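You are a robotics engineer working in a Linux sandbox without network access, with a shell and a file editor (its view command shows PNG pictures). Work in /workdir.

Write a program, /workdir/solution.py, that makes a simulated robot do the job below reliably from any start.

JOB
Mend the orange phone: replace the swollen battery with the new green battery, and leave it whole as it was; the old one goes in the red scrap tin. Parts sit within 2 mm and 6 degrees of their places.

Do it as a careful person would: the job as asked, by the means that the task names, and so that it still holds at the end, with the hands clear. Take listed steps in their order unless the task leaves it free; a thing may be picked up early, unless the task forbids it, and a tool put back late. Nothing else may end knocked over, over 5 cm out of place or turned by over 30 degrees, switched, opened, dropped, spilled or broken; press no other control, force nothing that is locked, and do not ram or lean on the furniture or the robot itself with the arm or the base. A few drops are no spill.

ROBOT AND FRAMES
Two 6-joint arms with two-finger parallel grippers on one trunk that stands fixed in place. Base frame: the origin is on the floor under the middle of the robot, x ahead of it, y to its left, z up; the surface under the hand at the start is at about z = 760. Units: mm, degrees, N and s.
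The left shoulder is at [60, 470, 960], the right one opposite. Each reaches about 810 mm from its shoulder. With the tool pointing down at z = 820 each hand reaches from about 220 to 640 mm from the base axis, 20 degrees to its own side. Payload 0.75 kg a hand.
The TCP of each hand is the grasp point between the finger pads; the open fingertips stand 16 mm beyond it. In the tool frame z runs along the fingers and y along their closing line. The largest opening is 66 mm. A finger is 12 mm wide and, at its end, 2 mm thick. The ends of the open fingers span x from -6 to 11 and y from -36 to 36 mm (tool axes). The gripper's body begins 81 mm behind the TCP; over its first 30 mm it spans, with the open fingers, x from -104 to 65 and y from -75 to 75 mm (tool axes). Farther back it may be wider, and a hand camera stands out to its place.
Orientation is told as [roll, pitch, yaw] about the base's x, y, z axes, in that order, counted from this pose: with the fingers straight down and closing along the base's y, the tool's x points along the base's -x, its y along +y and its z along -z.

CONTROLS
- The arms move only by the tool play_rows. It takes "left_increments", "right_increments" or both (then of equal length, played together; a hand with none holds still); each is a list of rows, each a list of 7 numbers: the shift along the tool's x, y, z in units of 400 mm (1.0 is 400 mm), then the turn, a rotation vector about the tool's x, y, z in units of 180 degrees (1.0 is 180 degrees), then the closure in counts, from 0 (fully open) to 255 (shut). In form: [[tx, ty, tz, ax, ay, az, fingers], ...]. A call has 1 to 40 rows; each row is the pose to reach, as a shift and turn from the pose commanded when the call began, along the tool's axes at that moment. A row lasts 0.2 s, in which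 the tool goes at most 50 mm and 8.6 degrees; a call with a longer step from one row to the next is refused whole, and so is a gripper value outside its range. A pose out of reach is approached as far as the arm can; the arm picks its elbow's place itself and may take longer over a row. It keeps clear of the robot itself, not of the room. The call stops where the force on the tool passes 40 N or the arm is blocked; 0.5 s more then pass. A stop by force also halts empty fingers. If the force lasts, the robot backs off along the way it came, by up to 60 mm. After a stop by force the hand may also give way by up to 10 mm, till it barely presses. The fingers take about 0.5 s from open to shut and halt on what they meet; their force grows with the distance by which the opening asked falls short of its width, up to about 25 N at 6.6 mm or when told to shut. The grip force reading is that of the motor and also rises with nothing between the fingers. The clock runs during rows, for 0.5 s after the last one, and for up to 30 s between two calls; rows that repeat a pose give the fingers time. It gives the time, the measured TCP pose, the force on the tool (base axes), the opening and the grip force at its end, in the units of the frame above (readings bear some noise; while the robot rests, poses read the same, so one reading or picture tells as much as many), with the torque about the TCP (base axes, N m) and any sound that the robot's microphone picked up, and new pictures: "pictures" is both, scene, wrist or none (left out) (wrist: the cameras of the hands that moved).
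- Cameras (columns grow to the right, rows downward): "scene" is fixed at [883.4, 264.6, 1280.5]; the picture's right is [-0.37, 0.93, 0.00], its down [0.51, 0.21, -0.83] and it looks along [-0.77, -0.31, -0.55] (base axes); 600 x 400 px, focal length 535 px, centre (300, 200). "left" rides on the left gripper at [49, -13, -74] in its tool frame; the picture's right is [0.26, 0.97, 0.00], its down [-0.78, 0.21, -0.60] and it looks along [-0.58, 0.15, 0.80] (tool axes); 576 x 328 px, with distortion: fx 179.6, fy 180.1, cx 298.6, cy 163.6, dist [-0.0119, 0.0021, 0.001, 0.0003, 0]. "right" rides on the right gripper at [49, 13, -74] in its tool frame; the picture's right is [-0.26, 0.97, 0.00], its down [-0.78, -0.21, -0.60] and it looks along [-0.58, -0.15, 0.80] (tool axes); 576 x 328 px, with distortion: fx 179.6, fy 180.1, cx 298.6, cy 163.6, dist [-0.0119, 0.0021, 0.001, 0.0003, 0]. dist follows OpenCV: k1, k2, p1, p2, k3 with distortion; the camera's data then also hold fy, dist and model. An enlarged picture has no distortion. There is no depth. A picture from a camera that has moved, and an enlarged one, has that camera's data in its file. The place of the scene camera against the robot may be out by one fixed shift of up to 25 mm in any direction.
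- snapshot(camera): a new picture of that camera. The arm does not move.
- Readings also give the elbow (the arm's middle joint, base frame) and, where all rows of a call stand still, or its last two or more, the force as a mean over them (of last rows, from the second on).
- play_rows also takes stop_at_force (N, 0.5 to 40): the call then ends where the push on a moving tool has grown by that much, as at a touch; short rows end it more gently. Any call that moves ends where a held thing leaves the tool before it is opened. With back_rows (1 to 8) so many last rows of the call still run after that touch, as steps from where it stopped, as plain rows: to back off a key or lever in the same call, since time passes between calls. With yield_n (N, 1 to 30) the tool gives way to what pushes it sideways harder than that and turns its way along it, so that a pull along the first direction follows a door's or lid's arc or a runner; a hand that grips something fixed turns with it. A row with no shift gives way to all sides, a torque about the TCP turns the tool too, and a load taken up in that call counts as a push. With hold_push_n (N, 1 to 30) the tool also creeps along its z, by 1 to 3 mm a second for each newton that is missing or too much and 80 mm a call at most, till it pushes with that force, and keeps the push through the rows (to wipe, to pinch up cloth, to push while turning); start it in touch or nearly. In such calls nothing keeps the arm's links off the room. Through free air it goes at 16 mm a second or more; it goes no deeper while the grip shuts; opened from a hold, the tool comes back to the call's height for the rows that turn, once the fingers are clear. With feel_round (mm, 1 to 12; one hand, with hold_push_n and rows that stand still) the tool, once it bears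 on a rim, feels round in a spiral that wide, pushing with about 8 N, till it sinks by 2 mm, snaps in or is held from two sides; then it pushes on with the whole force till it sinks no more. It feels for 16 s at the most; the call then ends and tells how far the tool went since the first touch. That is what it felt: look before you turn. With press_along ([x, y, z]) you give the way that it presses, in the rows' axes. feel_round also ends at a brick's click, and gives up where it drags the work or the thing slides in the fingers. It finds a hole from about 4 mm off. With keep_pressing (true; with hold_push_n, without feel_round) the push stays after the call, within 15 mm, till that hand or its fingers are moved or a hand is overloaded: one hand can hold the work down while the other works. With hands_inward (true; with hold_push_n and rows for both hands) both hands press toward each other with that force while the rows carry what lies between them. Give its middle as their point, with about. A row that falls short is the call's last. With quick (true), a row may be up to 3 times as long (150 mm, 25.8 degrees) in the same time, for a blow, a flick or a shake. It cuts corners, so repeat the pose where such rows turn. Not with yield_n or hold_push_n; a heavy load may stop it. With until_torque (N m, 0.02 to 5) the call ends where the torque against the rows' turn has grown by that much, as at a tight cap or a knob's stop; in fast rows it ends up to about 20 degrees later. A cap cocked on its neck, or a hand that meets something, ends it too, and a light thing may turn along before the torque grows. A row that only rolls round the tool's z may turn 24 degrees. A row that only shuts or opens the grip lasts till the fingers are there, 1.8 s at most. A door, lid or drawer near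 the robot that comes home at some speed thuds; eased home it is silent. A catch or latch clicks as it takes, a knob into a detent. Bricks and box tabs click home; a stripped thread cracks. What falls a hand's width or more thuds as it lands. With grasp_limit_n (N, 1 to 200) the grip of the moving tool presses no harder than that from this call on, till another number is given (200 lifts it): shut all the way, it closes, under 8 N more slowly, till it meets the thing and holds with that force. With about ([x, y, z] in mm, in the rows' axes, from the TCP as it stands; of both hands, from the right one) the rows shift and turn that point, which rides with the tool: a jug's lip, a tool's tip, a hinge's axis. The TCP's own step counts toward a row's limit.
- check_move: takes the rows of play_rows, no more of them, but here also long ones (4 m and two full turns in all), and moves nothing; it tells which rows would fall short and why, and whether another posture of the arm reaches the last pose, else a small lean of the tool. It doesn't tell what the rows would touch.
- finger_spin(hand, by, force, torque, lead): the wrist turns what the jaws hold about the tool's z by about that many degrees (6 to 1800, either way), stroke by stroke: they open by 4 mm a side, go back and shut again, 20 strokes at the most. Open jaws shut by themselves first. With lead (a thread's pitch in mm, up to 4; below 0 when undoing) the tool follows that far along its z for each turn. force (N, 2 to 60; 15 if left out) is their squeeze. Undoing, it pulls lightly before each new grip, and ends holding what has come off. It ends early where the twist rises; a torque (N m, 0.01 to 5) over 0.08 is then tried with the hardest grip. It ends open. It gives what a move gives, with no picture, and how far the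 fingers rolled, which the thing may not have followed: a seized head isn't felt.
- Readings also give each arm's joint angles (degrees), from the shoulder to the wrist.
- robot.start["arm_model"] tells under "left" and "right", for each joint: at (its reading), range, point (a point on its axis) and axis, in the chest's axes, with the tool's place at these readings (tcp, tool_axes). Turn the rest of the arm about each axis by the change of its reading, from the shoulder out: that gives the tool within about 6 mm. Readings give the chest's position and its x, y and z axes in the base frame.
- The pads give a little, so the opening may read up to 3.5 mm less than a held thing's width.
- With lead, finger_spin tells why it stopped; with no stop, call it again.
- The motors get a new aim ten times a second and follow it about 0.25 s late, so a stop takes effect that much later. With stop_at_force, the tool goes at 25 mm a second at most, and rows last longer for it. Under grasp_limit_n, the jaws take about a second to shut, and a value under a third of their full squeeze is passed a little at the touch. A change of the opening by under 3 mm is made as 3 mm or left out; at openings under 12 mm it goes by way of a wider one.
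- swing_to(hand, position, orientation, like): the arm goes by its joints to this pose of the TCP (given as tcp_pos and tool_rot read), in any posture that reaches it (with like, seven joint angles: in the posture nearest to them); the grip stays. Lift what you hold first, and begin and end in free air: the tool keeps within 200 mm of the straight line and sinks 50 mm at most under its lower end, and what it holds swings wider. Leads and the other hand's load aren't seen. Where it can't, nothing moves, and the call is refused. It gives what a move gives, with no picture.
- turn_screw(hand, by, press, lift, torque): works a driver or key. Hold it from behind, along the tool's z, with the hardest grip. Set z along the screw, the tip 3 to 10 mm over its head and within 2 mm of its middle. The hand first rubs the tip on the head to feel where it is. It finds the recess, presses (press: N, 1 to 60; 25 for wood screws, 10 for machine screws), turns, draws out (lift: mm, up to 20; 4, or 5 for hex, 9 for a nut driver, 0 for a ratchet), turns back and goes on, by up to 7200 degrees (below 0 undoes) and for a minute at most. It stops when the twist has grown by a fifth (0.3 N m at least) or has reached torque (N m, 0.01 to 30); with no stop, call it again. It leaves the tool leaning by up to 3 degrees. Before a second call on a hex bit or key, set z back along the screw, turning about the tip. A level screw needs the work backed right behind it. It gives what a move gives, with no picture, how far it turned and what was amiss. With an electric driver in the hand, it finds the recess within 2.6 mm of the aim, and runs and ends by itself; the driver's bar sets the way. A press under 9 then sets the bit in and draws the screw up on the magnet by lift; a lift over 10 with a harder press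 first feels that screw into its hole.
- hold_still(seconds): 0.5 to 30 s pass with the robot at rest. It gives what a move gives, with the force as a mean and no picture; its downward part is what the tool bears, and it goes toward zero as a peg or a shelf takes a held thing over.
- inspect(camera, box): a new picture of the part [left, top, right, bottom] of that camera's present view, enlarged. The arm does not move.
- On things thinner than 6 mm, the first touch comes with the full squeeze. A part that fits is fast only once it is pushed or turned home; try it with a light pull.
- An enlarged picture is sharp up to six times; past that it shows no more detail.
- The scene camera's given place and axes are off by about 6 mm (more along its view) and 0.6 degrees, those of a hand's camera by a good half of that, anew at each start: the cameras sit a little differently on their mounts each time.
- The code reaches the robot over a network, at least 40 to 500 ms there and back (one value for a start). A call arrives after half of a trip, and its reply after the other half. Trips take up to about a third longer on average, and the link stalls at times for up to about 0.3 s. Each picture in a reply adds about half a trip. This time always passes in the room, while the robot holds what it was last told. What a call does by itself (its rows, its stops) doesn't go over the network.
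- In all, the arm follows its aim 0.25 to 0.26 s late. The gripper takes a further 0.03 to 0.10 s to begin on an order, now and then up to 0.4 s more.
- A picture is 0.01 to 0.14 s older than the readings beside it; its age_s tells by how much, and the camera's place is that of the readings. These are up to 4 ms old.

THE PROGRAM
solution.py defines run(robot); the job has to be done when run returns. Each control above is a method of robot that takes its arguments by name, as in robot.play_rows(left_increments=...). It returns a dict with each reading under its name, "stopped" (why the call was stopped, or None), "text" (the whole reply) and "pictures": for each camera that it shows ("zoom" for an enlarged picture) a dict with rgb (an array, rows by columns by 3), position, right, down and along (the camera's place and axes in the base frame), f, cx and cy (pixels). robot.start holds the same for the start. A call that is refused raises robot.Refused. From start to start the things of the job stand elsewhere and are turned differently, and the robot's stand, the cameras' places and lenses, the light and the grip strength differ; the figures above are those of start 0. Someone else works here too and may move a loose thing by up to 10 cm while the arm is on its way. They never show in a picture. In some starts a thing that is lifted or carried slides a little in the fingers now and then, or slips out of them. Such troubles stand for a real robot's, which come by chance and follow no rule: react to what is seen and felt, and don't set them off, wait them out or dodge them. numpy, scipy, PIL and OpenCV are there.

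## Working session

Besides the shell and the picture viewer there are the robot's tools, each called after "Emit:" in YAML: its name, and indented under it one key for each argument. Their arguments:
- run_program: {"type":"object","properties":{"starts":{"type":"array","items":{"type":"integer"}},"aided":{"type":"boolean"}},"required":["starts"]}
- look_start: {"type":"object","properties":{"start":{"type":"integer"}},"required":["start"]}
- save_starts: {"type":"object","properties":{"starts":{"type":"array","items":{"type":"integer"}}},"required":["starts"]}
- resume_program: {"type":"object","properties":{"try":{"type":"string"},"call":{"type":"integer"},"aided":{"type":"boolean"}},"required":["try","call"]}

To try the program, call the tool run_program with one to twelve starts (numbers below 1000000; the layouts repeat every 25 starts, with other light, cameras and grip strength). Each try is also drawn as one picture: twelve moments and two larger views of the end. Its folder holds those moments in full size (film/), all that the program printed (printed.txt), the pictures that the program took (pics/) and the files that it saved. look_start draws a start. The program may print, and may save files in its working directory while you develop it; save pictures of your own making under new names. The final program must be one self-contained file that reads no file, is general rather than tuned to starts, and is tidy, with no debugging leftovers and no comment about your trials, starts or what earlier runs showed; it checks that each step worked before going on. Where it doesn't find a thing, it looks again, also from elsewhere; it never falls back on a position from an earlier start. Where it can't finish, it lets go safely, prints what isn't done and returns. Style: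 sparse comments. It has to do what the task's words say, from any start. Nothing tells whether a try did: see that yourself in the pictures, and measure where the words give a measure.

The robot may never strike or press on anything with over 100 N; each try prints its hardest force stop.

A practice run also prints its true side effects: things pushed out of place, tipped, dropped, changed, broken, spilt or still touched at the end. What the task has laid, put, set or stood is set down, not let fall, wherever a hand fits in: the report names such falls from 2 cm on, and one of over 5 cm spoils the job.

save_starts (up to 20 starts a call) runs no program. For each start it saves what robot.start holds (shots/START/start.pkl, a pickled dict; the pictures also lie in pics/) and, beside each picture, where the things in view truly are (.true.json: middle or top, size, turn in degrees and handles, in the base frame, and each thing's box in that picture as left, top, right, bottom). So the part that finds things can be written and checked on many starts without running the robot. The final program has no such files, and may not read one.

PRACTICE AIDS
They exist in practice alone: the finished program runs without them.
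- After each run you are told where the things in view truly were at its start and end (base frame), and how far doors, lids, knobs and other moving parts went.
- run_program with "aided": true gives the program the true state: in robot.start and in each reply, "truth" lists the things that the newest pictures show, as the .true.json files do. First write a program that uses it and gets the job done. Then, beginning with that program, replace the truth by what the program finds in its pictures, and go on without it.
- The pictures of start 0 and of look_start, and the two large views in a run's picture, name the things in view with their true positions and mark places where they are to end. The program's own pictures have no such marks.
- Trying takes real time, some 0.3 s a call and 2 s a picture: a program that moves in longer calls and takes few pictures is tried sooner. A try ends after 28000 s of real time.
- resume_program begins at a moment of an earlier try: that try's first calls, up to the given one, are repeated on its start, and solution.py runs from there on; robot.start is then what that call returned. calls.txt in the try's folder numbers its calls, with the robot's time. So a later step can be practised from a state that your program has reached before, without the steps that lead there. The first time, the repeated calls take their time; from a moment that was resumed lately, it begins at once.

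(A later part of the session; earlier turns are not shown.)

Emit:
run_program:
  starts: [302,303,304,305,306,307,308,309,310,311,312,313]

```text
start 302: the program ran to its end; ended at 343 s after 299 calls; force stops 0; side effects: none; picture: runs/121_start302/film.png
truly, at the start (base frame, mm): orange phone middle [379.0, 154.0, 767.0], turned -57.0 degrees; new green battery middle [327.0, 46.0, 779.0], turned -109.0 degrees; orange battery door middle [367.0, 146.0, 772.0], turned -57.0 degrees; red scrap tin top [391.0, 320.0, 764.0], turned -116.0 degrees; battery rest middle [327.0, 46.0, 768.0], turned -109.0 degrees; flat screwdriver middle [612.0, 26.0, 765.0], turned 4.0 degrees; star screwdriver middle [612.0, -2.0, 765.0], turned 1.0 degrees; cross-head screwdriver middle [612.0, -30.0, 765.0], turned -2.0 degrees; red scrap tin middle [391.0, 320.0, 771.0], turned -116.0 degrees; plastic pry tool middle [610.0, 65.0, 762.0], turned 2.0 degrees; cleaning brush middle [620.0, -95.0, 768.0], turned 0.0 degrees; small steel dish middle [650.0, -175.0, 774.0], turned -90.0 degrees; scrap circuit board middle [613.0, 255.0, 765.0], turned -87.0 degrees; scrap circuit board middle [607.0, 367.0, 765.0], turned -87.0 degrees; scrap tray middle [610.0, 310.0, 775.0], turned -87.0 degrees; scrap circuit board middle [610.0, 311.0, 765.0], turned -87.0 degrees
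truly, at the end (base frame, mm): orange phone middle [378.0, 152.0, 767.0], turned -57.0 degrees; orange battery door middle [365.0, 144.0, 772.0], turned -57.0 degrees; swollen battery middle [391.0, 320.0, 767.0], turned 95.0 degrees; red scrap tin top [391.0, 320.0, 764.0], turned -116.0 degrees; red scrap tin middle [391.0, 320.0, 771.0], turned -116.0 degrees; battery rest middle [327.0, 46.0, 768.0], turned -109.0 degrees; black test lead plug middle [595.0, -374.0, 797.0], turned -90.0 degrees; red test lead plug middle [595.0, -406.0, 797.0], turned -90.0 degrees; scrap tray middle [610.0, 310.0, 775.0], turned -87.0 degrees; scrap circuit board middle [610.0, 311.0, 765.0], turned -87.0 degrees; scrap circuit board middle [613.0, 255.0, 765.0], turned -87.0 degrees; scrap circuit board middle [607.0, 367.0, 765.0], turned -87.0 degrees; multimeter dial middle [648.0, -390.0, 794.0], turned to 0.0 degrees (shut 0.0, open 100.0); cleaning brush middle [620.0, -95.0, 768.0], turned 0.0 degrees; black test lead middle [660.0, -282.0, 765.0]; small steel dish middle [650.0, -175.0, 774.0], turned -90.0 degrees
truly, parts that move: multimeter dial turns from 0 (shut) to 100 (open) degrees: 0 at the start, 0 to 0 on the way, 0 at the end; kitchen scale tare button slides from 0 (shut) to 2 (open) mm: -0 at the start, -0 to -0 on the way, -0 at the end
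Done.

start 303: the program ran to its end; ended at 380 s after 314 calls; force stops 0; side effects: none; picture: runs/121_start303/film.png
truly, at the start (base frame, mm): orange phone middle [378.0, -152.0, 767.0], turned -83.0 degrees; new green battery middle [411.0, -50.0, 779.0], turned -74.0 degrees; orange battery door middle [363.0, -154.0, 772.0], turned -83.0 degrees; red scrap tin top [451.0, 126.0, 764.0], turned -44.0 degrees; battery rest middle [411.0, -50.0, 768.0], turned -74.0 degrees; red scrap tin middle [451.0, 126.0, 771.0], turned -44.0 degrees; black test lead plug middle [645.0, -474.0, 797.0], turned -90.0 degrees; red test lead plug middle [645.0, -506.0, 797.0], turned -90.0 degrees; cleaning brush middle [670.0, -195.0, 768.0], turned 0.0 degrees; small steel dish middle [700.0, -275.0, 774.0], turned -90.0 degrees; black test lead middle [710.0, -382.0, 765.0]; multimeter dial middle [698.0, -490.0, 794.0], turned to 0.0 degrees (shut 0.0, open 100.0); multimeter middle [700.0, -490.0, 775.0], turned -90.0 degrees; flat screwdriver middle [662.0, -74.0, 765.0], turned 4.0 degrees; black test probe middle [736.0, -424.0, 766.0], turned 0.0 degrees; lid middle [830.0, -275.0, 878.0], turned -90.0 degrees
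truly, at the end (base frame, mm): orange phone middle [380.0, -151.0, 767.0], turned -83.0 degrees; new green battery middle [370.0, -153.0, 769.0], turned -83.0 degrees; orange battery door middle [365.0, -153.0, 772.0], turned -82.0 degrees; swollen battery middle [452.0, 125.0, 767.0], turned 136.0 degrees; red scrap tin top [450.0, 127.0, 764.0], turned -44.0 degrees; red scrap tin middle [450.0, 127.0, 771.0], turned -44.0 degrees; battery rest middle [411.0, -50.0, 768.0], turned -74.0 degrees; scrap tray middle [660.0, 210.0, 775.0], turned -87.0 degrees; cleaning brush middle [670.0, -195.0, 768.0], turned 0.0 degrees; black test lead plug middle [645.0, -474.0, 797.0], turned -90.0 degrees; red test lead plug middle [645.0, -506.0, 797.0], turned -90.0 degrees; small steel dish middle [700.0, -275.0, 774.0], turned -90.0 degrees
truly, parts that move: multimeter dial turns from 0 (shut) to 100 (open) degrees: 0 at the start, 0 to 0 on the way, 0 at the end
Done.

start 304: the program ran to its end; ended at 437 s after 322 calls; force stops 0; side effects: none; picture: runs/121_start304/film.png
truly, at the start (base frame, mm): orange phone middle [425.0, 42.0, 767.0], turned -72.0 degrees; new green battery middle [408.0, -69.0, 779.0], turned -75.0 degrees; orange battery door middle [410.0, 37.0, 772.0], turned -72.0 degrees; red scrap tin top [464.0, 205.0, 764.0], turned -100.0 degrees; battery rest middle [408.0, -69.0, 768.0], turned -75.0 degrees; red scrap tin middle [464.0, 205.0, 771.0], turned -100.0 degrees; cross-head screwdriver middle [612.0, -130.0, 765.0], turned -2.0 degrees; star screwdriver middle [612.0, -102.0, 765.0], turned 1.0 degrees; flat screwdriver middle [612.0, -74.0, 765.0], turned 4.0 degrees; cleaning brush middle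 [620.0, -195.0, 768.0], turned 0.0 degrees; plastic pry tool middle [610.0, -35.0, 762.0], turned 2.0 degrees; scrap tray middle [610.0, 210.0, 775.0], turned -87.0 degrees; scrap circuit board middle [610.0, 211.0, 765.0], turned -87.0 degrees; scrap circuit board middle [613.0, 155.0, 765.0], turned -87.0 degrees; small steel dish middle [650.0, -275.0, 774.0], turned -90.0 degrees; scrap circuit board middle [607.0, 267.0, 765.0], turned -87.0 degrees
truly, at the end (base frame, mm): orange phone middle [428.0, 39.0, 767.0], turned -72.0 degrees; orange battery door middle [413.0, 34.0, 772.0], turned -71.0 degrees; swollen battery middle [467.0, 207.0, 767.0], turned 110.0 degrees; red scrap tin top [464.0, 205.0, 764.0], turned -100.0 degrees; red scrap tin middle [464.0, 205.0, 771.0], turned -100.0 degrees; battery rest middle [408.0, -69.0, 768.0], turned -75.0 degrees; scrap circuit board middle [607.0, 267.0, 765.0], turned -87.0 degrees; scrap tray middle [610.0, 210.0, 775.0], turned -87.0 degrees; scrap circuit board middle [610.0, 211.0, 765.0], turned -87.0 degrees; cleaning brush middle [620.0, -195.0, 768.0], turned 0.0 degrees; cross-head screwdriver middle [612.0, -130.0, 765.0], turned -2.0 degrees; black test lead plug middle [595.0, -474.0, 797.0], turned -90.0 degrees; scrap circuit board middle [613.0, 155.0, 765.0], turned -87.0 degrees; star screwdriver middle [612.0, -102.0, 765.0], turned 1.0 degrees; small steel dish middle [650.0, -275.0, 774.0], turned -90.0 degrees; red test lead plug middle [595.0, -506.0, 797.0], turned -90.0 degrees
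truly, parts that move: kitchen scale tare button slides from 0 (shut) to 2 (open) mm: -0 at the start, -0 to -0 on the way, -0 at the end
Done.

start 305: the program ran to its end; ended at 353 s after 291 calls; force stops 0; side effects: none; picture: runs/121_start305/film.png
truly, at the start (base frame, mm): orange phone middle [435.0, 28.0, 767.0], turned -78.0 degrees; new green battery middle [402.0, -73.0, 779.0], turned -110.0 degrees; orange battery door middle [420.0, 25.0, 772.0], turned -78.0 degrees; red scrap tin top [409.0, 131.0, 764.0], turned 7.0 degrees; red scrap tin middle [409.0, 131.0, 771.0], turned 7.0 degrees; battery rest middle [402.0, -73.0, 768.0], turned -110.0 degrees; star screwdriver middle [612.0, -102.0, 765.0], turned 1.0 degrees; flat screwdriver middle [612.0, -74.0, 765.0], turned 4.0 degrees; cross-head screwdriver middle [612.0, -130.0, 765.0], turned -2.0 degrees; scrap circuit board middle [613.0, 155.0, 765.0], turned -87.0 degrees; scrap tray middle [610.0, 210.0, 775.0], turned -87.0 degrees; scrap circuit board middle [610.0, 211.0, 765.0], turned -87.0 degrees; plastic pry tool middle [610.0, -35.0, 762.0], turned 2.0 degrees; cleaning brush middle [620.0, -195.0, 768.0], turned 0.0 degrees; scrap circuit board middle [607.0, 267.0, 765.0], turned -87.0 degrees
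truly, at the end (base frame, mm): orange phone middle [437.0, 26.0, 767.0], turned -78.0 degrees; orange battery door middle [422.0, 23.0, 772.0], turned -78.0 degrees; swollen battery middle [411.0, 131.0, 767.0], turned 97.0 degrees; red scrap tin top [409.0, 131.0, 764.0], turned 7.0 degrees; red scrap tin middle [409.0, 131.0, 771.0], turned 7.0 degrees; battery rest middle [402.0, -73.0, 768.0], turned -110.0 degrees; scrap tray middle [610.0, 210.0, 775.0], turned -87.0 degrees; scrap circuit board middle [610.0, 211.0, 765.0], turned -87.0 degrees; cleaning brush middle [620.0, -195.0, 768.0], turned 0.0 degrees; cross-head screwdriver middle [612.0, -130.0, 765.0], turned -2.0 degrees; scrap circuit board middle [613.0, 155.0, 765.0], turned -87.0 degrees; black test lead plug middle [595.0, -474.0, 797.0], turned -90.0 degrees; star screwdriver middle [612.0, -102.0, 765.0], turned 1.0 degrees; small steel dish middle [650.0, -275.0, 774.0], turned -90.0 degrees; flat screwdriver middle [612.0, -74.0, 765.0], turned 4.0 degrees; red test lead plug middle [595.0, -506.0, 797.0], turned -90.0 degrees
truly, parts that move: kitchen scale tare button slides from 0 (shut) to 2 (open) mm: -0 at the start, -0 to -0 on the way, -0 at the end; multimeter dial turns from 0 (shut) to 100 (open) degrees: 0 at the start, 0 to 0 on the way, 0 at the end
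Done.

start 306: the program ran to its end; ended at 351 s after 284 calls; force stops 0; side effects: none; picture: runs/121_start306/film.png
truly, at the start (base frame, mm): orange phone middle [345.0, 34.0, 767.0], turned -99.0 degrees; new green battery middle [451.0, -84.0, 779.0], turned -80.0 degrees; orange battery door middle [330.0, 36.0, 772.0], turned -99.0 degrees; red scrap tin top [417.0, 211.0, 764.0], turned 151.0 degrees; battery rest middle [451.0, -84.0, 768.0], turned -80.0 degrees; red scrap tin middle [417.0, 211.0, 771.0], turned 151.0 degrees; star screwdriver middle [612.0, -102.0, 765.0], turned 1.0 degrees; flat screwdriver middle [612.0, -74.0, 765.0], turned 4.0 degrees; cross-head screwdriver middle [612.0, -130.0, 765.0], turned -2.0 degrees; plastic pry tool middle [610.0, -35.0, 762.0], turned 2.0 degrees; cleaning brush middle [620.0, -195.0, 768.0], turned 0.0 degrees; scrap tray middle [610.0, 210.0, 775.0], turned -87.0 degrees; scrap circuit board middle [610.0, 211.0, 765.0], turned -87.0 degrees; scrap circuit board middle [607.0, 267.0, 765.0], turned -87.0 degrees; scrap circuit board middle [613.0, 155.0, 765.0], turned -87.0 degrees; small steel dish middle [650.0, -275.0, 774.0], turned -90.0 degrees
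truly, at the end (base frame, mm): orange phone middle [345.0, 31.0, 767.0], turned -100.0 degrees; orange battery door middle [330.0, 33.0, 772.0], turned -100.0 degrees; swollen battery middle [420.0, 211.0, 767.0], turned 121.0 degrees; red scrap tin top [417.0, 211.0, 764.0], turned 151.0 degrees; red scrap tin middle [417.0, 211.0, 771.0], turned 151.0 degrees; battery rest middle [451.0, -84.0, 768.0], turned -80.0 degrees; scrap circuit board middle [607.0, 267.0, 765.0], turned -87.0 degrees; scrap tray middle [610.0, 210.0, 775.0], turned -87.0 degrees; cleaning brush middle [620.0, -195.0, 768.0], turned 0.0 degrees; cross-head screwdriver middle [612.0, -130.0, 765.0], turned -2.0 degrees; scrap circuit board middle [613.0, 155.0, 765.0], turned -87.0 degrees; black test lead plug middle [595.0, -474.0, 797.0], turned -90.0 degrees; star screwdriver middle [612.0, -102.0, 765.0], turned 1.0 degrees; small steel dish middle [650.0, -275.0, 774.0], turned -90.0 degrees; red test lead plug middle [595.0, -506.0, 797.0], turned -90.0 degrees; flat screwdriver middle [612.0, -74.0, 765.0], turned 4.0 degrees
truly, parts that move: kitchen scale tare button slides from 0 (shut) to 2 (open) mm: -0 at the start, -0 to -0 on the way, -0 at the end; multimeter dial turns from 0 (shut) to 100 (open) degrees: 0 at the start, 0 to 0 on the way, 0 at the end
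Done.

start 307: the program ran to its end; ended at 376 s after 287 calls; force stops 0; side effects: none; picture: runs/121_start307/film.png
truly, at the start (base frame, mm): orange phone middle [330.0, 47.0, 767.0], turned -75.0 degrees; new green battery middle [466.0, -98.0, 779.0], turned -114.0 degrees; orange battery door middle [315.0, 43.0, 772.0], turned -75.0 degrees; red scrap tin top [469.0, 219.0, 764.0], turned -84.0 degrees; battery rest middle [466.0, -98.0, 768.0], turned -114.0 degrees; red scrap tin middle [469.0, 219.0, 771.0], turned -84.0 degrees; star screwdriver middle [612.0, -102.0, 765.0], turned 1.0 degrees; cross-head screwdriver middle [612.0, -130.0, 765.0], turned -2.0 degrees; flat screwdriver middle [612.0, -74.0, 765.0], turned 4.0 degrees; cleaning brush middle [620.0, -195.0, 768.0], turned 0.0 degrees; plastic pry tool middle [610.0, -35.0, 762.0], turned 2.0 degrees; scrap circuit board middle [607.0, 267.0, 765.0], turned -87.0 degrees; scrap tray middle [610.0, 210.0, 775.0], turned -87.0 degrees; scrap circuit board middle [610.0, 211.0, 765.0], turned -87.0 degrees; scrap circuit board middle [613.0, 155.0, 765.0], turned -87.0 degrees; small steel dish middle [650.0, -275.0, 774.0], turned -90.0 degrees
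truly, at the end (base frame, mm): orange phone middle [330.0, 46.0, 767.0], turned -75.0 degrees; orange battery door middle [316.0, 42.0, 772.0], turned -75.0 degrees; swollen battery middle [470.0, 219.0, 767.0], turned 127.0 degrees; red scrap tin top [469.0, 219.0, 764.0], turned -84.0 degrees; red scrap tin middle [469.0, 219.0, 771.0], turned -84.0 degrees; battery rest middle [466.0, -98.0, 768.0], turned -114.0 degrees; scrap circuit board middle [607.0, 267.0, 765.0], turned -87.0 degrees; scrap tray middle [610.0, 210.0, 775.0], turned -87.0 degrees; scrap circuit board middle [610.0, 211.0, 765.0], turned -87.0 degrees; scrap circuit board middle [613.0, 155.0, 765.0], turned -87.0 degrees; cross-head screwdriver middle [612.0, -130.0, 765.0], turned -2.0 degrees; star screwdriver middle [612.0, -102.0, 765.0], turned 1.0 degrees; cleaning brush middle [620.0, -195.0, 768.0], turned 0.0 degrees; flat screwdriver middle [612.0, -74.0, 765.0], turned 4.0 degrees
truly, parts that move: kitchen scale tare button slides from 0 (shut) to 2 (open) mm: -0 at the start, -0 to -0 on the way, -0 at the end
Trouble: the door lies elsewhere
Done.

start 308: the program ran to its end; ended at 444 s after 295 calls; force stops 0; side effects: none; picture: runs/121_start308/film.png
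truly, at the start (base frame, mm): orange phone middle [361.0, 53.0, 767.0], turned -81.0 degrees; new green battery middle [440.0, -50.0, 779.0], turned -65.0 degrees; orange battery door middle [346.0, 50.0, 772.0], turned -81.0 degrees; red scrap tin top [385.0, 192.0, 764.0], turned -94.0 degrees; red scrap tin middle [385.0, 192.0, 771.0], turned -94.0 degrees; battery rest middle [440.0, -50.0, 768.0], turned -65.0 degrees; scrap tray middle [610.0, 210.0, 775.0], turned -87.0 degrees; scrap circuit board middle [610.0, 211.0, 765.0], turned -87.0 degrees; scrap circuit board middle [607.0, 267.0, 765.0], turned -87.0 degrees; scrap circuit board middle [613.0, 155.0, 765.0], turned -87.0 degrees; star screwdriver middle [612.0, -102.0, 765.0], turned 1.0 degrees; cross-head screwdriver middle [612.0, -130.0, 765.0], turned -2.0 degrees; flat screwdriver middle [612.0, -74.0, 765.0], turned 4.0 degrees; plastic pry tool middle [610.0, -35.0, 762.0], turned 2.0 degrees; cleaning brush middle [620.0, -195.0, 768.0], turned 0.0 degrees; small steel dish middle [650.0, -275.0, 774.0], turned -90.0 degrees
truly, at the end (base frame, mm): orange phone middle [362.0, 50.0, 767.0], turned -82.0 degrees; orange battery door middle [347.0, 48.0, 772.0], turned -81.0 degrees; swollen battery middle [386.0, 193.0, 767.0], turned 87.0 degrees; red scrap tin top [385.0, 192.0, 764.0], turned -94.0 degrees; red scrap tin middle [385.0, 192.0, 771.0], turned -94.0 degrees; battery rest middle [440.0, -50.0, 768.0], turned -65.0 degrees; scrap circuit board middle [607.0, 271.0, 765.0], turned -89.0 degrees; scrap tray middle [608.0, 214.0, 775.0], turned -89.0 degrees; scrap circuit board middle [608.0, 215.0, 765.0], turned -89.0 degrees; scrap circuit board middle [610.0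, 159.0, 765.0], turned -89.0 degrees; cross-head screwdriver middle [612.0, -130.0, 765.0], turned -2.0 degrees; star screwdriver middle [612.0, -102.0, 765.0], turned 1.0 degrees; cleaning brush middle [620.0, -195.0, 768.0], turned 0.0 degrees; flat screwdriver middle [612.0, -74.0, 765.0], turned 4.0 degrees
truly, parts that move: kitchen scale tare button slides from 0 (shut) to 2 (open) mm: -0 at the start, -0 to -0 on the way, -0 at the end
Trouble: the door is not where it was
Done.

start 309: the program ran to its end; ended at 420 s after 200 calls; force stops 0; side effects: none; picture: runs/121_start309/film.png
truly, at the start (base frame, mm): orange phone middle [381.0, 163.0, 767.0], turned -66.0 degrees; new green battery middle [343.0, 48.0, 779.0], turned -62.0 degrees; orange battery door middle [367.0, 157.0, 772.0], turned -66.0 degrees; red scrap tin top [400.0, 299.0, 764.0], turned -75.0 degrees; battery rest middle [343.0, 48.0, 768.0], turned -62.0 degrees; red scrap tin middle [400.0, 299.0, 771.0], turned -75.0 degrees; flat screwdriver middle [562.0, -24.0, 765.0], turned 4.0 degrees; star screwdriver middle [562.0, -52.0, 765.0], turned 1.0 degrees; cross-head screwdriver middle [562.0, -80.0, 765.0], turned -2.0 degrees; plastic pry tool middle [560.0, 15.0, 762.0], turned 2.0 degrees; cleaning brush middle [570.0, -145.0, 768.0], turned 0.0 degrees; scrap circuit board middle [557.0, 317.0, 765.0], turned -87.0 degrees; scrap circuit board middle [563.0, 205.0, 765.0], turned -87.0 degrees; scrap tray middle [560.0, 260.0, 775.0], turned -87.0 degrees; scrap circuit board middle [560.0, 261.0, 765.0], turned -87.0 degrees; small steel dish middle [600.0, -225.0, 774.0], turned -90.0 degrees
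truly, at the end (base frame, mm): orange phone middle [381.0, 163.0, 767.0], turned -66.0 degrees; new green battery middle [343.0, 48.0, 779.0], turned -62.0 degrees; orange battery door middle [367.0, 157.0, 772.0], turned -66.0 degrees; red scrap tin middle [400.0, 299.0, 771.0], turned -75.0 degrees; scrap tray middle [560.0, 260.0, 775.0], turned -87.0 degrees; scrap circuit board middle [560.0, 261.0, 765.0], turned -87.0 degrees; scrap circuit board middle [557.0, 317.0, 765.0], turned -87.0 degrees; scrap circuit board middle [563.0, 205.0, 765.0], turned -87.0 degrees; battery rest middle [343.0, 48.0, 768.0], turned -62.0 degrees; black test lead plug middle [545.0, -424.0, 797.0], turned -90.0 degrees; kitchen scale tare button middle [714.0, 195.0, 779.0], slid to -0.0 (shut 0.0, open 2.0); red test lead plug middle [545.0, -456.0, 797.0], turned -90.0 degrees; plastic pry tool middle [560.0, 15.0, 762.0], turned 2.0 degrees; cleaning brush middle [570.0, -145.0, 768.0], turned 0.0 degrees; small steel dish middle [600.0, -225.0, 774.0], turned -90.0 degrees; black test lead middle [610.0, -332.0, 765.0]
truly, parts that move: kitchen scale tare button slides from 0 (shut) to 2 (open) mm: -0 at the start, -0 to -0 on the way, -0 at the end; multimeter dial turns from 0 (shut) to 100 (open) degrees: 0 at the start, 0 to 0 on the way, 0 at the end
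Trouble: the phone is not where it was
Trouble: the phone is not where it was
Trouble: the phone is not where it was
Trouble: the phone is not where it was
Trouble: the phone is not where it was
Trouble: the phone is not where it was
Trouble: the phone is not where it was
Trouble: the phone is not where it was
Trouble: the phone is not where it was
Trouble: the phone is not where it was
Trouble: the phone is not where it was
Trouble: the phone is not where it was
Trouble: the phone is not where it was
Trouble: the phone is not where it was
Trouble: the phone is not where it was
Trouble: the phone is not where it was
Trouble: the phone is not where it was
Trouble: the phone is not where it was
Not done: find the things, take off the door, put the swollen battery in the tin, fit the new battery, refit the door, put the phone back

start 310: the program ran to its end; ended at 341 s after 295 calls; force stops 0; side effects: none; picture: runs/121_start310/film.png
truly, at the start (base frame, mm): orange phone middle [422.0, 70.0, 767.0], turned -136.0 degrees; new green battery middle [393.0, -68.0, 779.0], turned -70.0 degrees; orange battery door middle [411.0, 81.0, 772.0], turned -136.0 degrees; red scrap tin top [433.0, 219.0, 764.0], turned -81.0 degrees; battery rest middle [393.0, -68.0, 768.0], turned -70.0 degrees; red scrap tin middle [433.0, 219.0, 771.0], turned -81.0 degrees; flat screwdriver middle [612.0, -74.0, 765.0], turned 4.0 degrees; star screwdriver middle [612.0, -102.0, 765.0], turned 1.0 degrees; cross-head screwdriver middle [612.0, -130.0, 765.0], turned -2.0 degrees; plastic pry tool middle [610.0, -35.0, 762.0], turned 2.0 degrees; scrap tray middle [610.0, 210.0, 775.0], turned -87.0 degrees; scrap circuit board middle [610.0, 211.0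, 765.0], turned -87.0 degrees; cleaning brush middle [620.0, -195.0, 768.0], turned 0.0 degrees; scrap circuit board middle [607.0, 267.0, 765.0], turned -87.0 degrees; scrap circuit board middle [613.0, 155.0, 765.0], turned -87.0 degrees; small steel dish middle [650.0, -275.0, 774.0], turned -90.0 degrees
truly, at the end (base frame, mm): orange phone middle [420.0, 66.0, 767.0], turned -137.0 degrees; orange battery door middle [409.0, 77.0, 772.0], turned -136.0 degrees; swollen battery middle [440.0, 217.0, 767.0], turned 100.0 degrees; red scrap tin top [433.0, 219.0, 764.0], turned -81.0 degrees; red scrap tin middle [433.0, 219.0, 771.0], turned -81.0 degrees; battery rest middle [393.0, -68.0, 768.0], turned -70.0 degrees; scrap circuit board middle [607.0, 267.0, 765.0], turned -87.0 degrees; cross-head screwdriver middle [612.0, -130.0, 765.0], turned -2.0 degrees; cleaning brush middle [620.0, -195.0, 768.0], turned 0.0 degrees; star screwdriver middle [612.0, -102.0, 765.0], turned 1.0 degrees; scrap tray middle [610.0, 210.0, 775.0], turned -87.0 degrees; scrap circuit board middle [610.0, 211.0, 765.0], turned -87.0 degrees; flat screwdriver middle [612.0, -74.0, 765.0], turned 4.0 degrees; scrap circuit board middle [613.0, 155.0, 765.0], turned -87.0 degrees; small steel dish middle [650.0, -275.0, 774.0], turned -90.0 degrees; plastic pry tool middle [610.0, -35.0, 762.0], turned 2.0 degrees
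truly, parts that move: kitchen scale tare button slides from 0 (shut) to 2 (open) mm: -0 at the start, -0 to -0 on the way, -0 at the end
Done.

start 311: the program ran to its end; ended at 423 s after 279 calls; force stops 0; side effects: none; picture: runs/121_start311/film.png
truly, at the start (base frame, mm): orange phone middle [343.0, 28.0, 767.0], turned -82.0 degrees; new green battery middle [438.0, -92.0, 779.0], turned -102.0 degrees; orange battery door middle [328.0, 25.0, 772.0], turned -82.0 degrees; red scrap tin top [387.0, 179.0, 764.0], turned -176.0 degrees; red scrap tin middle [387.0, 179.0, 771.0], turned -176.0 degrees; scrap tray middle [610.0, 210.0, 775.0], turned -87.0 degrees; scrap circuit board middle [607.0, 267.0, 765.0], turned -87.0 degrees; scrap circuit board middle [610.0, 211.0, 765.0], turned -87.0 degrees; battery rest middle [438.0, -92.0, 768.0], turned -102.0 degrees; scrap circuit board middle [613.0, 155.0, 765.0], turned -87.0 degrees; cross-head screwdriver middle [612.0, -130.0, 765.0], turned -2.0 degrees; star screwdriver middle [612.0, -102.0, 765.0], turned 1.0 degrees; flat screwdriver middle [612.0, -74.0, 765.0], turned 4.0 degrees; plastic pry tool middle [610.0, -35.0, 762.0], turned 2.0 degrees; cleaning brush middle [620.0, -195.0, 768.0], turned 0.0 degrees; kitchen scale tare button middle [764.0, 145.0, 779.0], slid to -0.0 (shut 0.0, open 2.0)
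truly, at the end (base frame, mm): orange phone middle [343.0, 27.0, 767.0], turned -82.0 degrees; orange battery door middle [328.0, 24.0, 772.0], turned -81.0 degrees; swollen battery middle [385.0, 179.0, 767.0], turned 94.0 degrees; red scrap tin top [387.0, 179.0, 764.0], turned -176.0 degrees; red scrap tin middle [387.0, 179.0, 771.0], turned -176.0 degrees; battery rest middle [438.0, -92.0, 768.0], turned -102.0 degrees; scrap tray middle [610.0, 210.0, 775.0], turned -87.0 degrees; scrap circuit board middle [610.0, 211.0, 765.0], turned -87.0 degrees; scrap circuit board middle [607.0, 267.0, 765.0], turned -87.0 degrees; cleaning brush middle [620.0, -195.0, 768.0], turned 0.0 degrees; cross-head screwdriver middle [612.0, -130.0, 765.0], turned -2.0 degrees; scrap circuit board middle [613.0, 155.0, 765.0], turned -87.0 degrees; star screwdriver middle [612.0, -102.0, 765.0], turned 1.0 degrees; black test lead plug middle [595.0, -474.0, 797.0], turned -90.0 degrees; small steel dish middle [650.0, -275.0, 774.0], turned -90.0 degrees; red test lead plug middle [595.0, -506.0, 797.0], turned -90.0 degrees
truly, parts that move: kitchen scale tare button slides from 0 (shut) to 2 (open) mm: -0 at the start, -0 to -0 on the way, -0 at the end
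Trouble: the door lies elsewhere
Done.

start 312: the program ran to its end; ended at 417 s after 301 calls; force stops 0; side effects: none; picture: runs/121_start312/film.png
truly, at the start (base frame, mm): orange phone middle [419.0, 59.0, 767.0], turned -68.0 degrees; new green battery middle [393.0, -43.0, 779.0], turned -67.0 degrees; orange battery door middle [405.0, 54.0, 772.0], turned -68.0 degrees; red scrap tin top [411.0, 189.0, 764.0], turned 164.0 degrees; battery rest middle [393.0, -43.0, 768.0], turned -67.0 degrees; flat screwdriver middle [612.0, -74.0, 765.0], turned 4.0 degrees; star screwdriver middle [612.0, -102.0, 765.0], turned 1.0 degrees; red scrap tin middle [411.0, 189.0, 771.0], turned 164.0 degrees; cross-head screwdriver middle [612.0, -130.0, 765.0], turned -2.0 degrees; plastic pry tool middle [610.0, -35.0, 762.0], turned 2.0 degrees; cleaning brush middle [620.0, -195.0, 768.0], turned 0.0 degrees; scrap circuit board middle [613.0, 155.0, 765.0], turned -87.0 degrees; scrap tray middle [610.0, 210.0, 775.0], turned -87.0 degrees; scrap circuit board middle [610.0, 211.0, 765.0], turned -87.0 degrees; scrap circuit board middle [607.0, 267.0, 765.0], turned -87.0 degrees; small steel dish middle [650.0, -275.0, 774.0], turned -90.0 degrees
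truly, at the end (base frame, mm): orange phone middle [418.0, 59.0, 767.0], turned -68.0 degrees; orange battery door middle [404.0, 53.0, 772.0], turned -68.0 degrees; swollen battery middle [410.0, 188.0, 767.0], turned 104.0 degrees; red scrap tin top [411.0, 189.0, 764.0], turned 164.0 degrees; red scrap tin middle [411.0, 189.0, 771.0], turned 164.0 degrees; battery rest middle [393.0, -43.0, 768.0], turned -67.0 degrees; scrap tray middle [610.0, 210.0, 775.0], turned -87.0 degrees; scrap circuit board middle [610.0, 211.0, 765.0], turned -87.0 degrees; scrap circuit board middle [607.0, 267.0, 765.0], turned -87.0 degrees; cleaning brush middle [620.0, -195.0, 768.0], turned 0.0 degrees; scrap circuit board middle [613.0, 155.0, 765.0], turned -87.0 degrees; cross-head screwdriver middle [612.0, -130.0, 765.0], turned -2.0 degrees; black test lead plug middle [595.0, -474.0, 797.0], turned -90.0 degrees; star screwdriver middle [612.0, -102.0, 765.0], turned 1.0 degrees; small steel dish middle [650.0, -275.0, 774.0], turned -90.0 degrees; red test lead plug middle [595.0, -506.0, 797.0], turned -90.0 degrees
truly, parts that move: kitchen scale tare button slides from 0 (shut) to 2 (open) mm: -0 at the start, -0 to -0 on the way, -0 at the end; multimeter dial turns from 0 (shut) to 100 (open) degrees: 0 at the start, 0 to 0 on the way, 0 at the end
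Done.

start 313: the program ran to its end; ended at 375 s after 324 calls; force stops 0; side effects: none; picture: runs/121_start313/film.png
truly, at the start (base frame, mm): orange phone middle [416.0, 51.0, 767.0], turned -75.0 degrees; new green battery middle [458.0, -59.0, 779.0], turned -68.0 degrees; orange battery door middle [401.0, 47.0, 772.0], turned -75.0 degrees; red scrap tin top [452.0, 196.0, 764.0], turned 21.0 degrees; battery rest middle [458.0, -59.0, 768.0], turned -68.0 degrees; flat screwdriver middle [612.0, -74.0, 765.0], turned 4.0 degrees; star screwdriver middle [612.0, -102.0, 765.0], turned 1.0 degrees; cross-head screwdriver middle [612.0, -130.0, 765.0], turned -2.0 degrees; plastic pry tool middle [610.0, -35.0, 762.0], turned 2.0 degrees; red scrap tin middle [452.0, 196.0, 771.0], turned 21.0 degrees; cleaning brush middle [620.0, -195.0, 768.0], turned 0.0 degrees; scrap circuit board middle [613.0, 155.0, 765.0], turned -87.0 degrees; small steel dish middle [650.0, -275.0, 774.0], turned -90.0 degrees; scrap circuit board middle [607.0, 267.0, 765.0], turned -87.0 degrees; scrap tray middle [610.0, 210.0, 775.0], turned -87.0 degrees; scrap circuit board middle [610.0, 211.0, 765.0], turned -87.0 degrees
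truly, at the end (base frame, mm): orange phone middle [417.0, 49.0, 767.0], turned -75.0 degrees; orange battery door middle [402.0, 45.0, 772.0], turned -75.0 degrees; swollen battery middle [456.0, 195.0, 767.0], turned 111.0 degrees; red scrap tin top [452.0, 196.0, 764.0], turned 21.0 degrees; red scrap tin middle [452.0, 196.0, 771.0], turned 21.0 degrees; battery rest middle [458.0, -59.0, 768.0], turned -68.0 degrees; scrap circuit board middle [607.0, 267.0, 765.0], turned -87.0 degrees; scrap tray middle [610.0, 210.0, 775.0], turned -87.0 degrees; scrap circuit board middle [610.0, 211.0, 765.0], turned -87.0 degrees; cleaning brush middle [620.0, -195.0, 768.0], turned 0.0 degrees; cross-head screwdriver middle [612.0, -130.0, 765.0], turned -2.0 degrees; scrap circuit board middle [613.0, 155.0, 765.0], turned -87.0 degrees; black test lead plug middle [595.0, -474.0, 797.0], turned -90.0 degrees; star screwdriver middle [612.0, -102.0, 765.0], turned 1.0 degrees; small steel dish middle [650.0, -275.0, 774.0], turned -90.0 degrees; flat screwdriver middle [612.0, -74.0, 765.0], turned 4.0 degrees
truly, parts that move: kitchen scale tare button slides from 0 (shut) to 2 (open) mm: -0 at the start, -0 to -0 on the way, -0 at the end
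Done.
```

```bash
cd /workdir && grep -n "not where it was" solution.py; ls runs/121_start309/pics | head -60; head -40 runs/121_start309/calls.txt | cut -c1-220; ls src
```

```text
1234:            raise Trouble(f'the {thing.name} is not where it was')
000_left.json
000_left.png
000_right.json
000_right.png
000_scene.json
000_scene.png
005_zoom.json
005_zoom.png
009_zoom.json
009_zoom.png
012_scene.json
012_scene.png
014_left.json
014_left.png
017_scene.json
017_scene.png
021_zoom.json
021_zoom.png
025_zoom.json
025_zoom.png
027_scene.json
027_scene.png
029_left.json
029_left.png
032_scene.json
032_scene.png
035_zoom.json
035_zoom.png
039_zoom.json
039_zoom.png
041_scene.json
041_scene.png
043_left.json
043_left.png
046_scene.json
046_scene.png
049_zoom.json
049_zoom.png
053_zoom.json
053_zoom.png
055_scene.json
055_scene.png
057_left.json
057_left.png
060_scene.json
060_scene.png
063_zoom.json
063_zoom.png
067_zoom.json
067_zoom.png
069_scene.json
069_scene.png
071_left.json
071_left.png
074_scene.json
074_scene.png
076_zoom.json
076_zoom.png
080_zoom.json
080_zoom.png
1 3.7 s play_rows
2 8.7 s play_rows
3 12.6 s play_rows
4 12.9 s inspect
5 16.8 s play_rows
6 19.3 s play_rows
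7 19.6 s inspect
8 22.1 s play_rows
9 22.4 s snapshot
10 26.0 s play_rows
11 26.3 s snapshot
12 30.6 s play_rows
13 30.9 s snapshot
14 34.6 s play_rows
15 37.9 s play_rows
16 38.2 s inspect
17 41.6 s play_rows
18 44.1 s play_rows
19 44.4 s inspect
20 46.8 s play_rows
21 47.1 s snapshot
22 50.2 s play_rows
23 50.5 s snapshot
24 54.3 s play_rows
25 54.6 s snapshot
26 60.1 s play_rows
27 60.4 s inspect
28 63.8 s play_rows
29 66.3 s play_rows
30 66.6 s inspect
31 69.0 s play_rows
32 69.3 s snapshot
33 72.4 s play_rows
34 72.7 s snapshot
35 76.5 s play_rows
36 76.8 s snapshot
37 82.4 s play_rows
38 82.7 s inspect
39 86.1 s play_rows
40 88.6 s play_rows
arm.py
bench.py
dev.py
geo.py
job.py
plan.py
see.py
see_old.txt
x1.py
x10.py
x11.py
x12.py
x13.py
x14.py
x15.py
x16.py
x17.py
x18.py
x19.py
x2.py
x20.py
x21.py
x22.py
x23.py
x24.py
x25.py
x26.py
x3.py
x4.py
x5.py
x6.py
x7.py
x8.py
x9.py
xh.py
```

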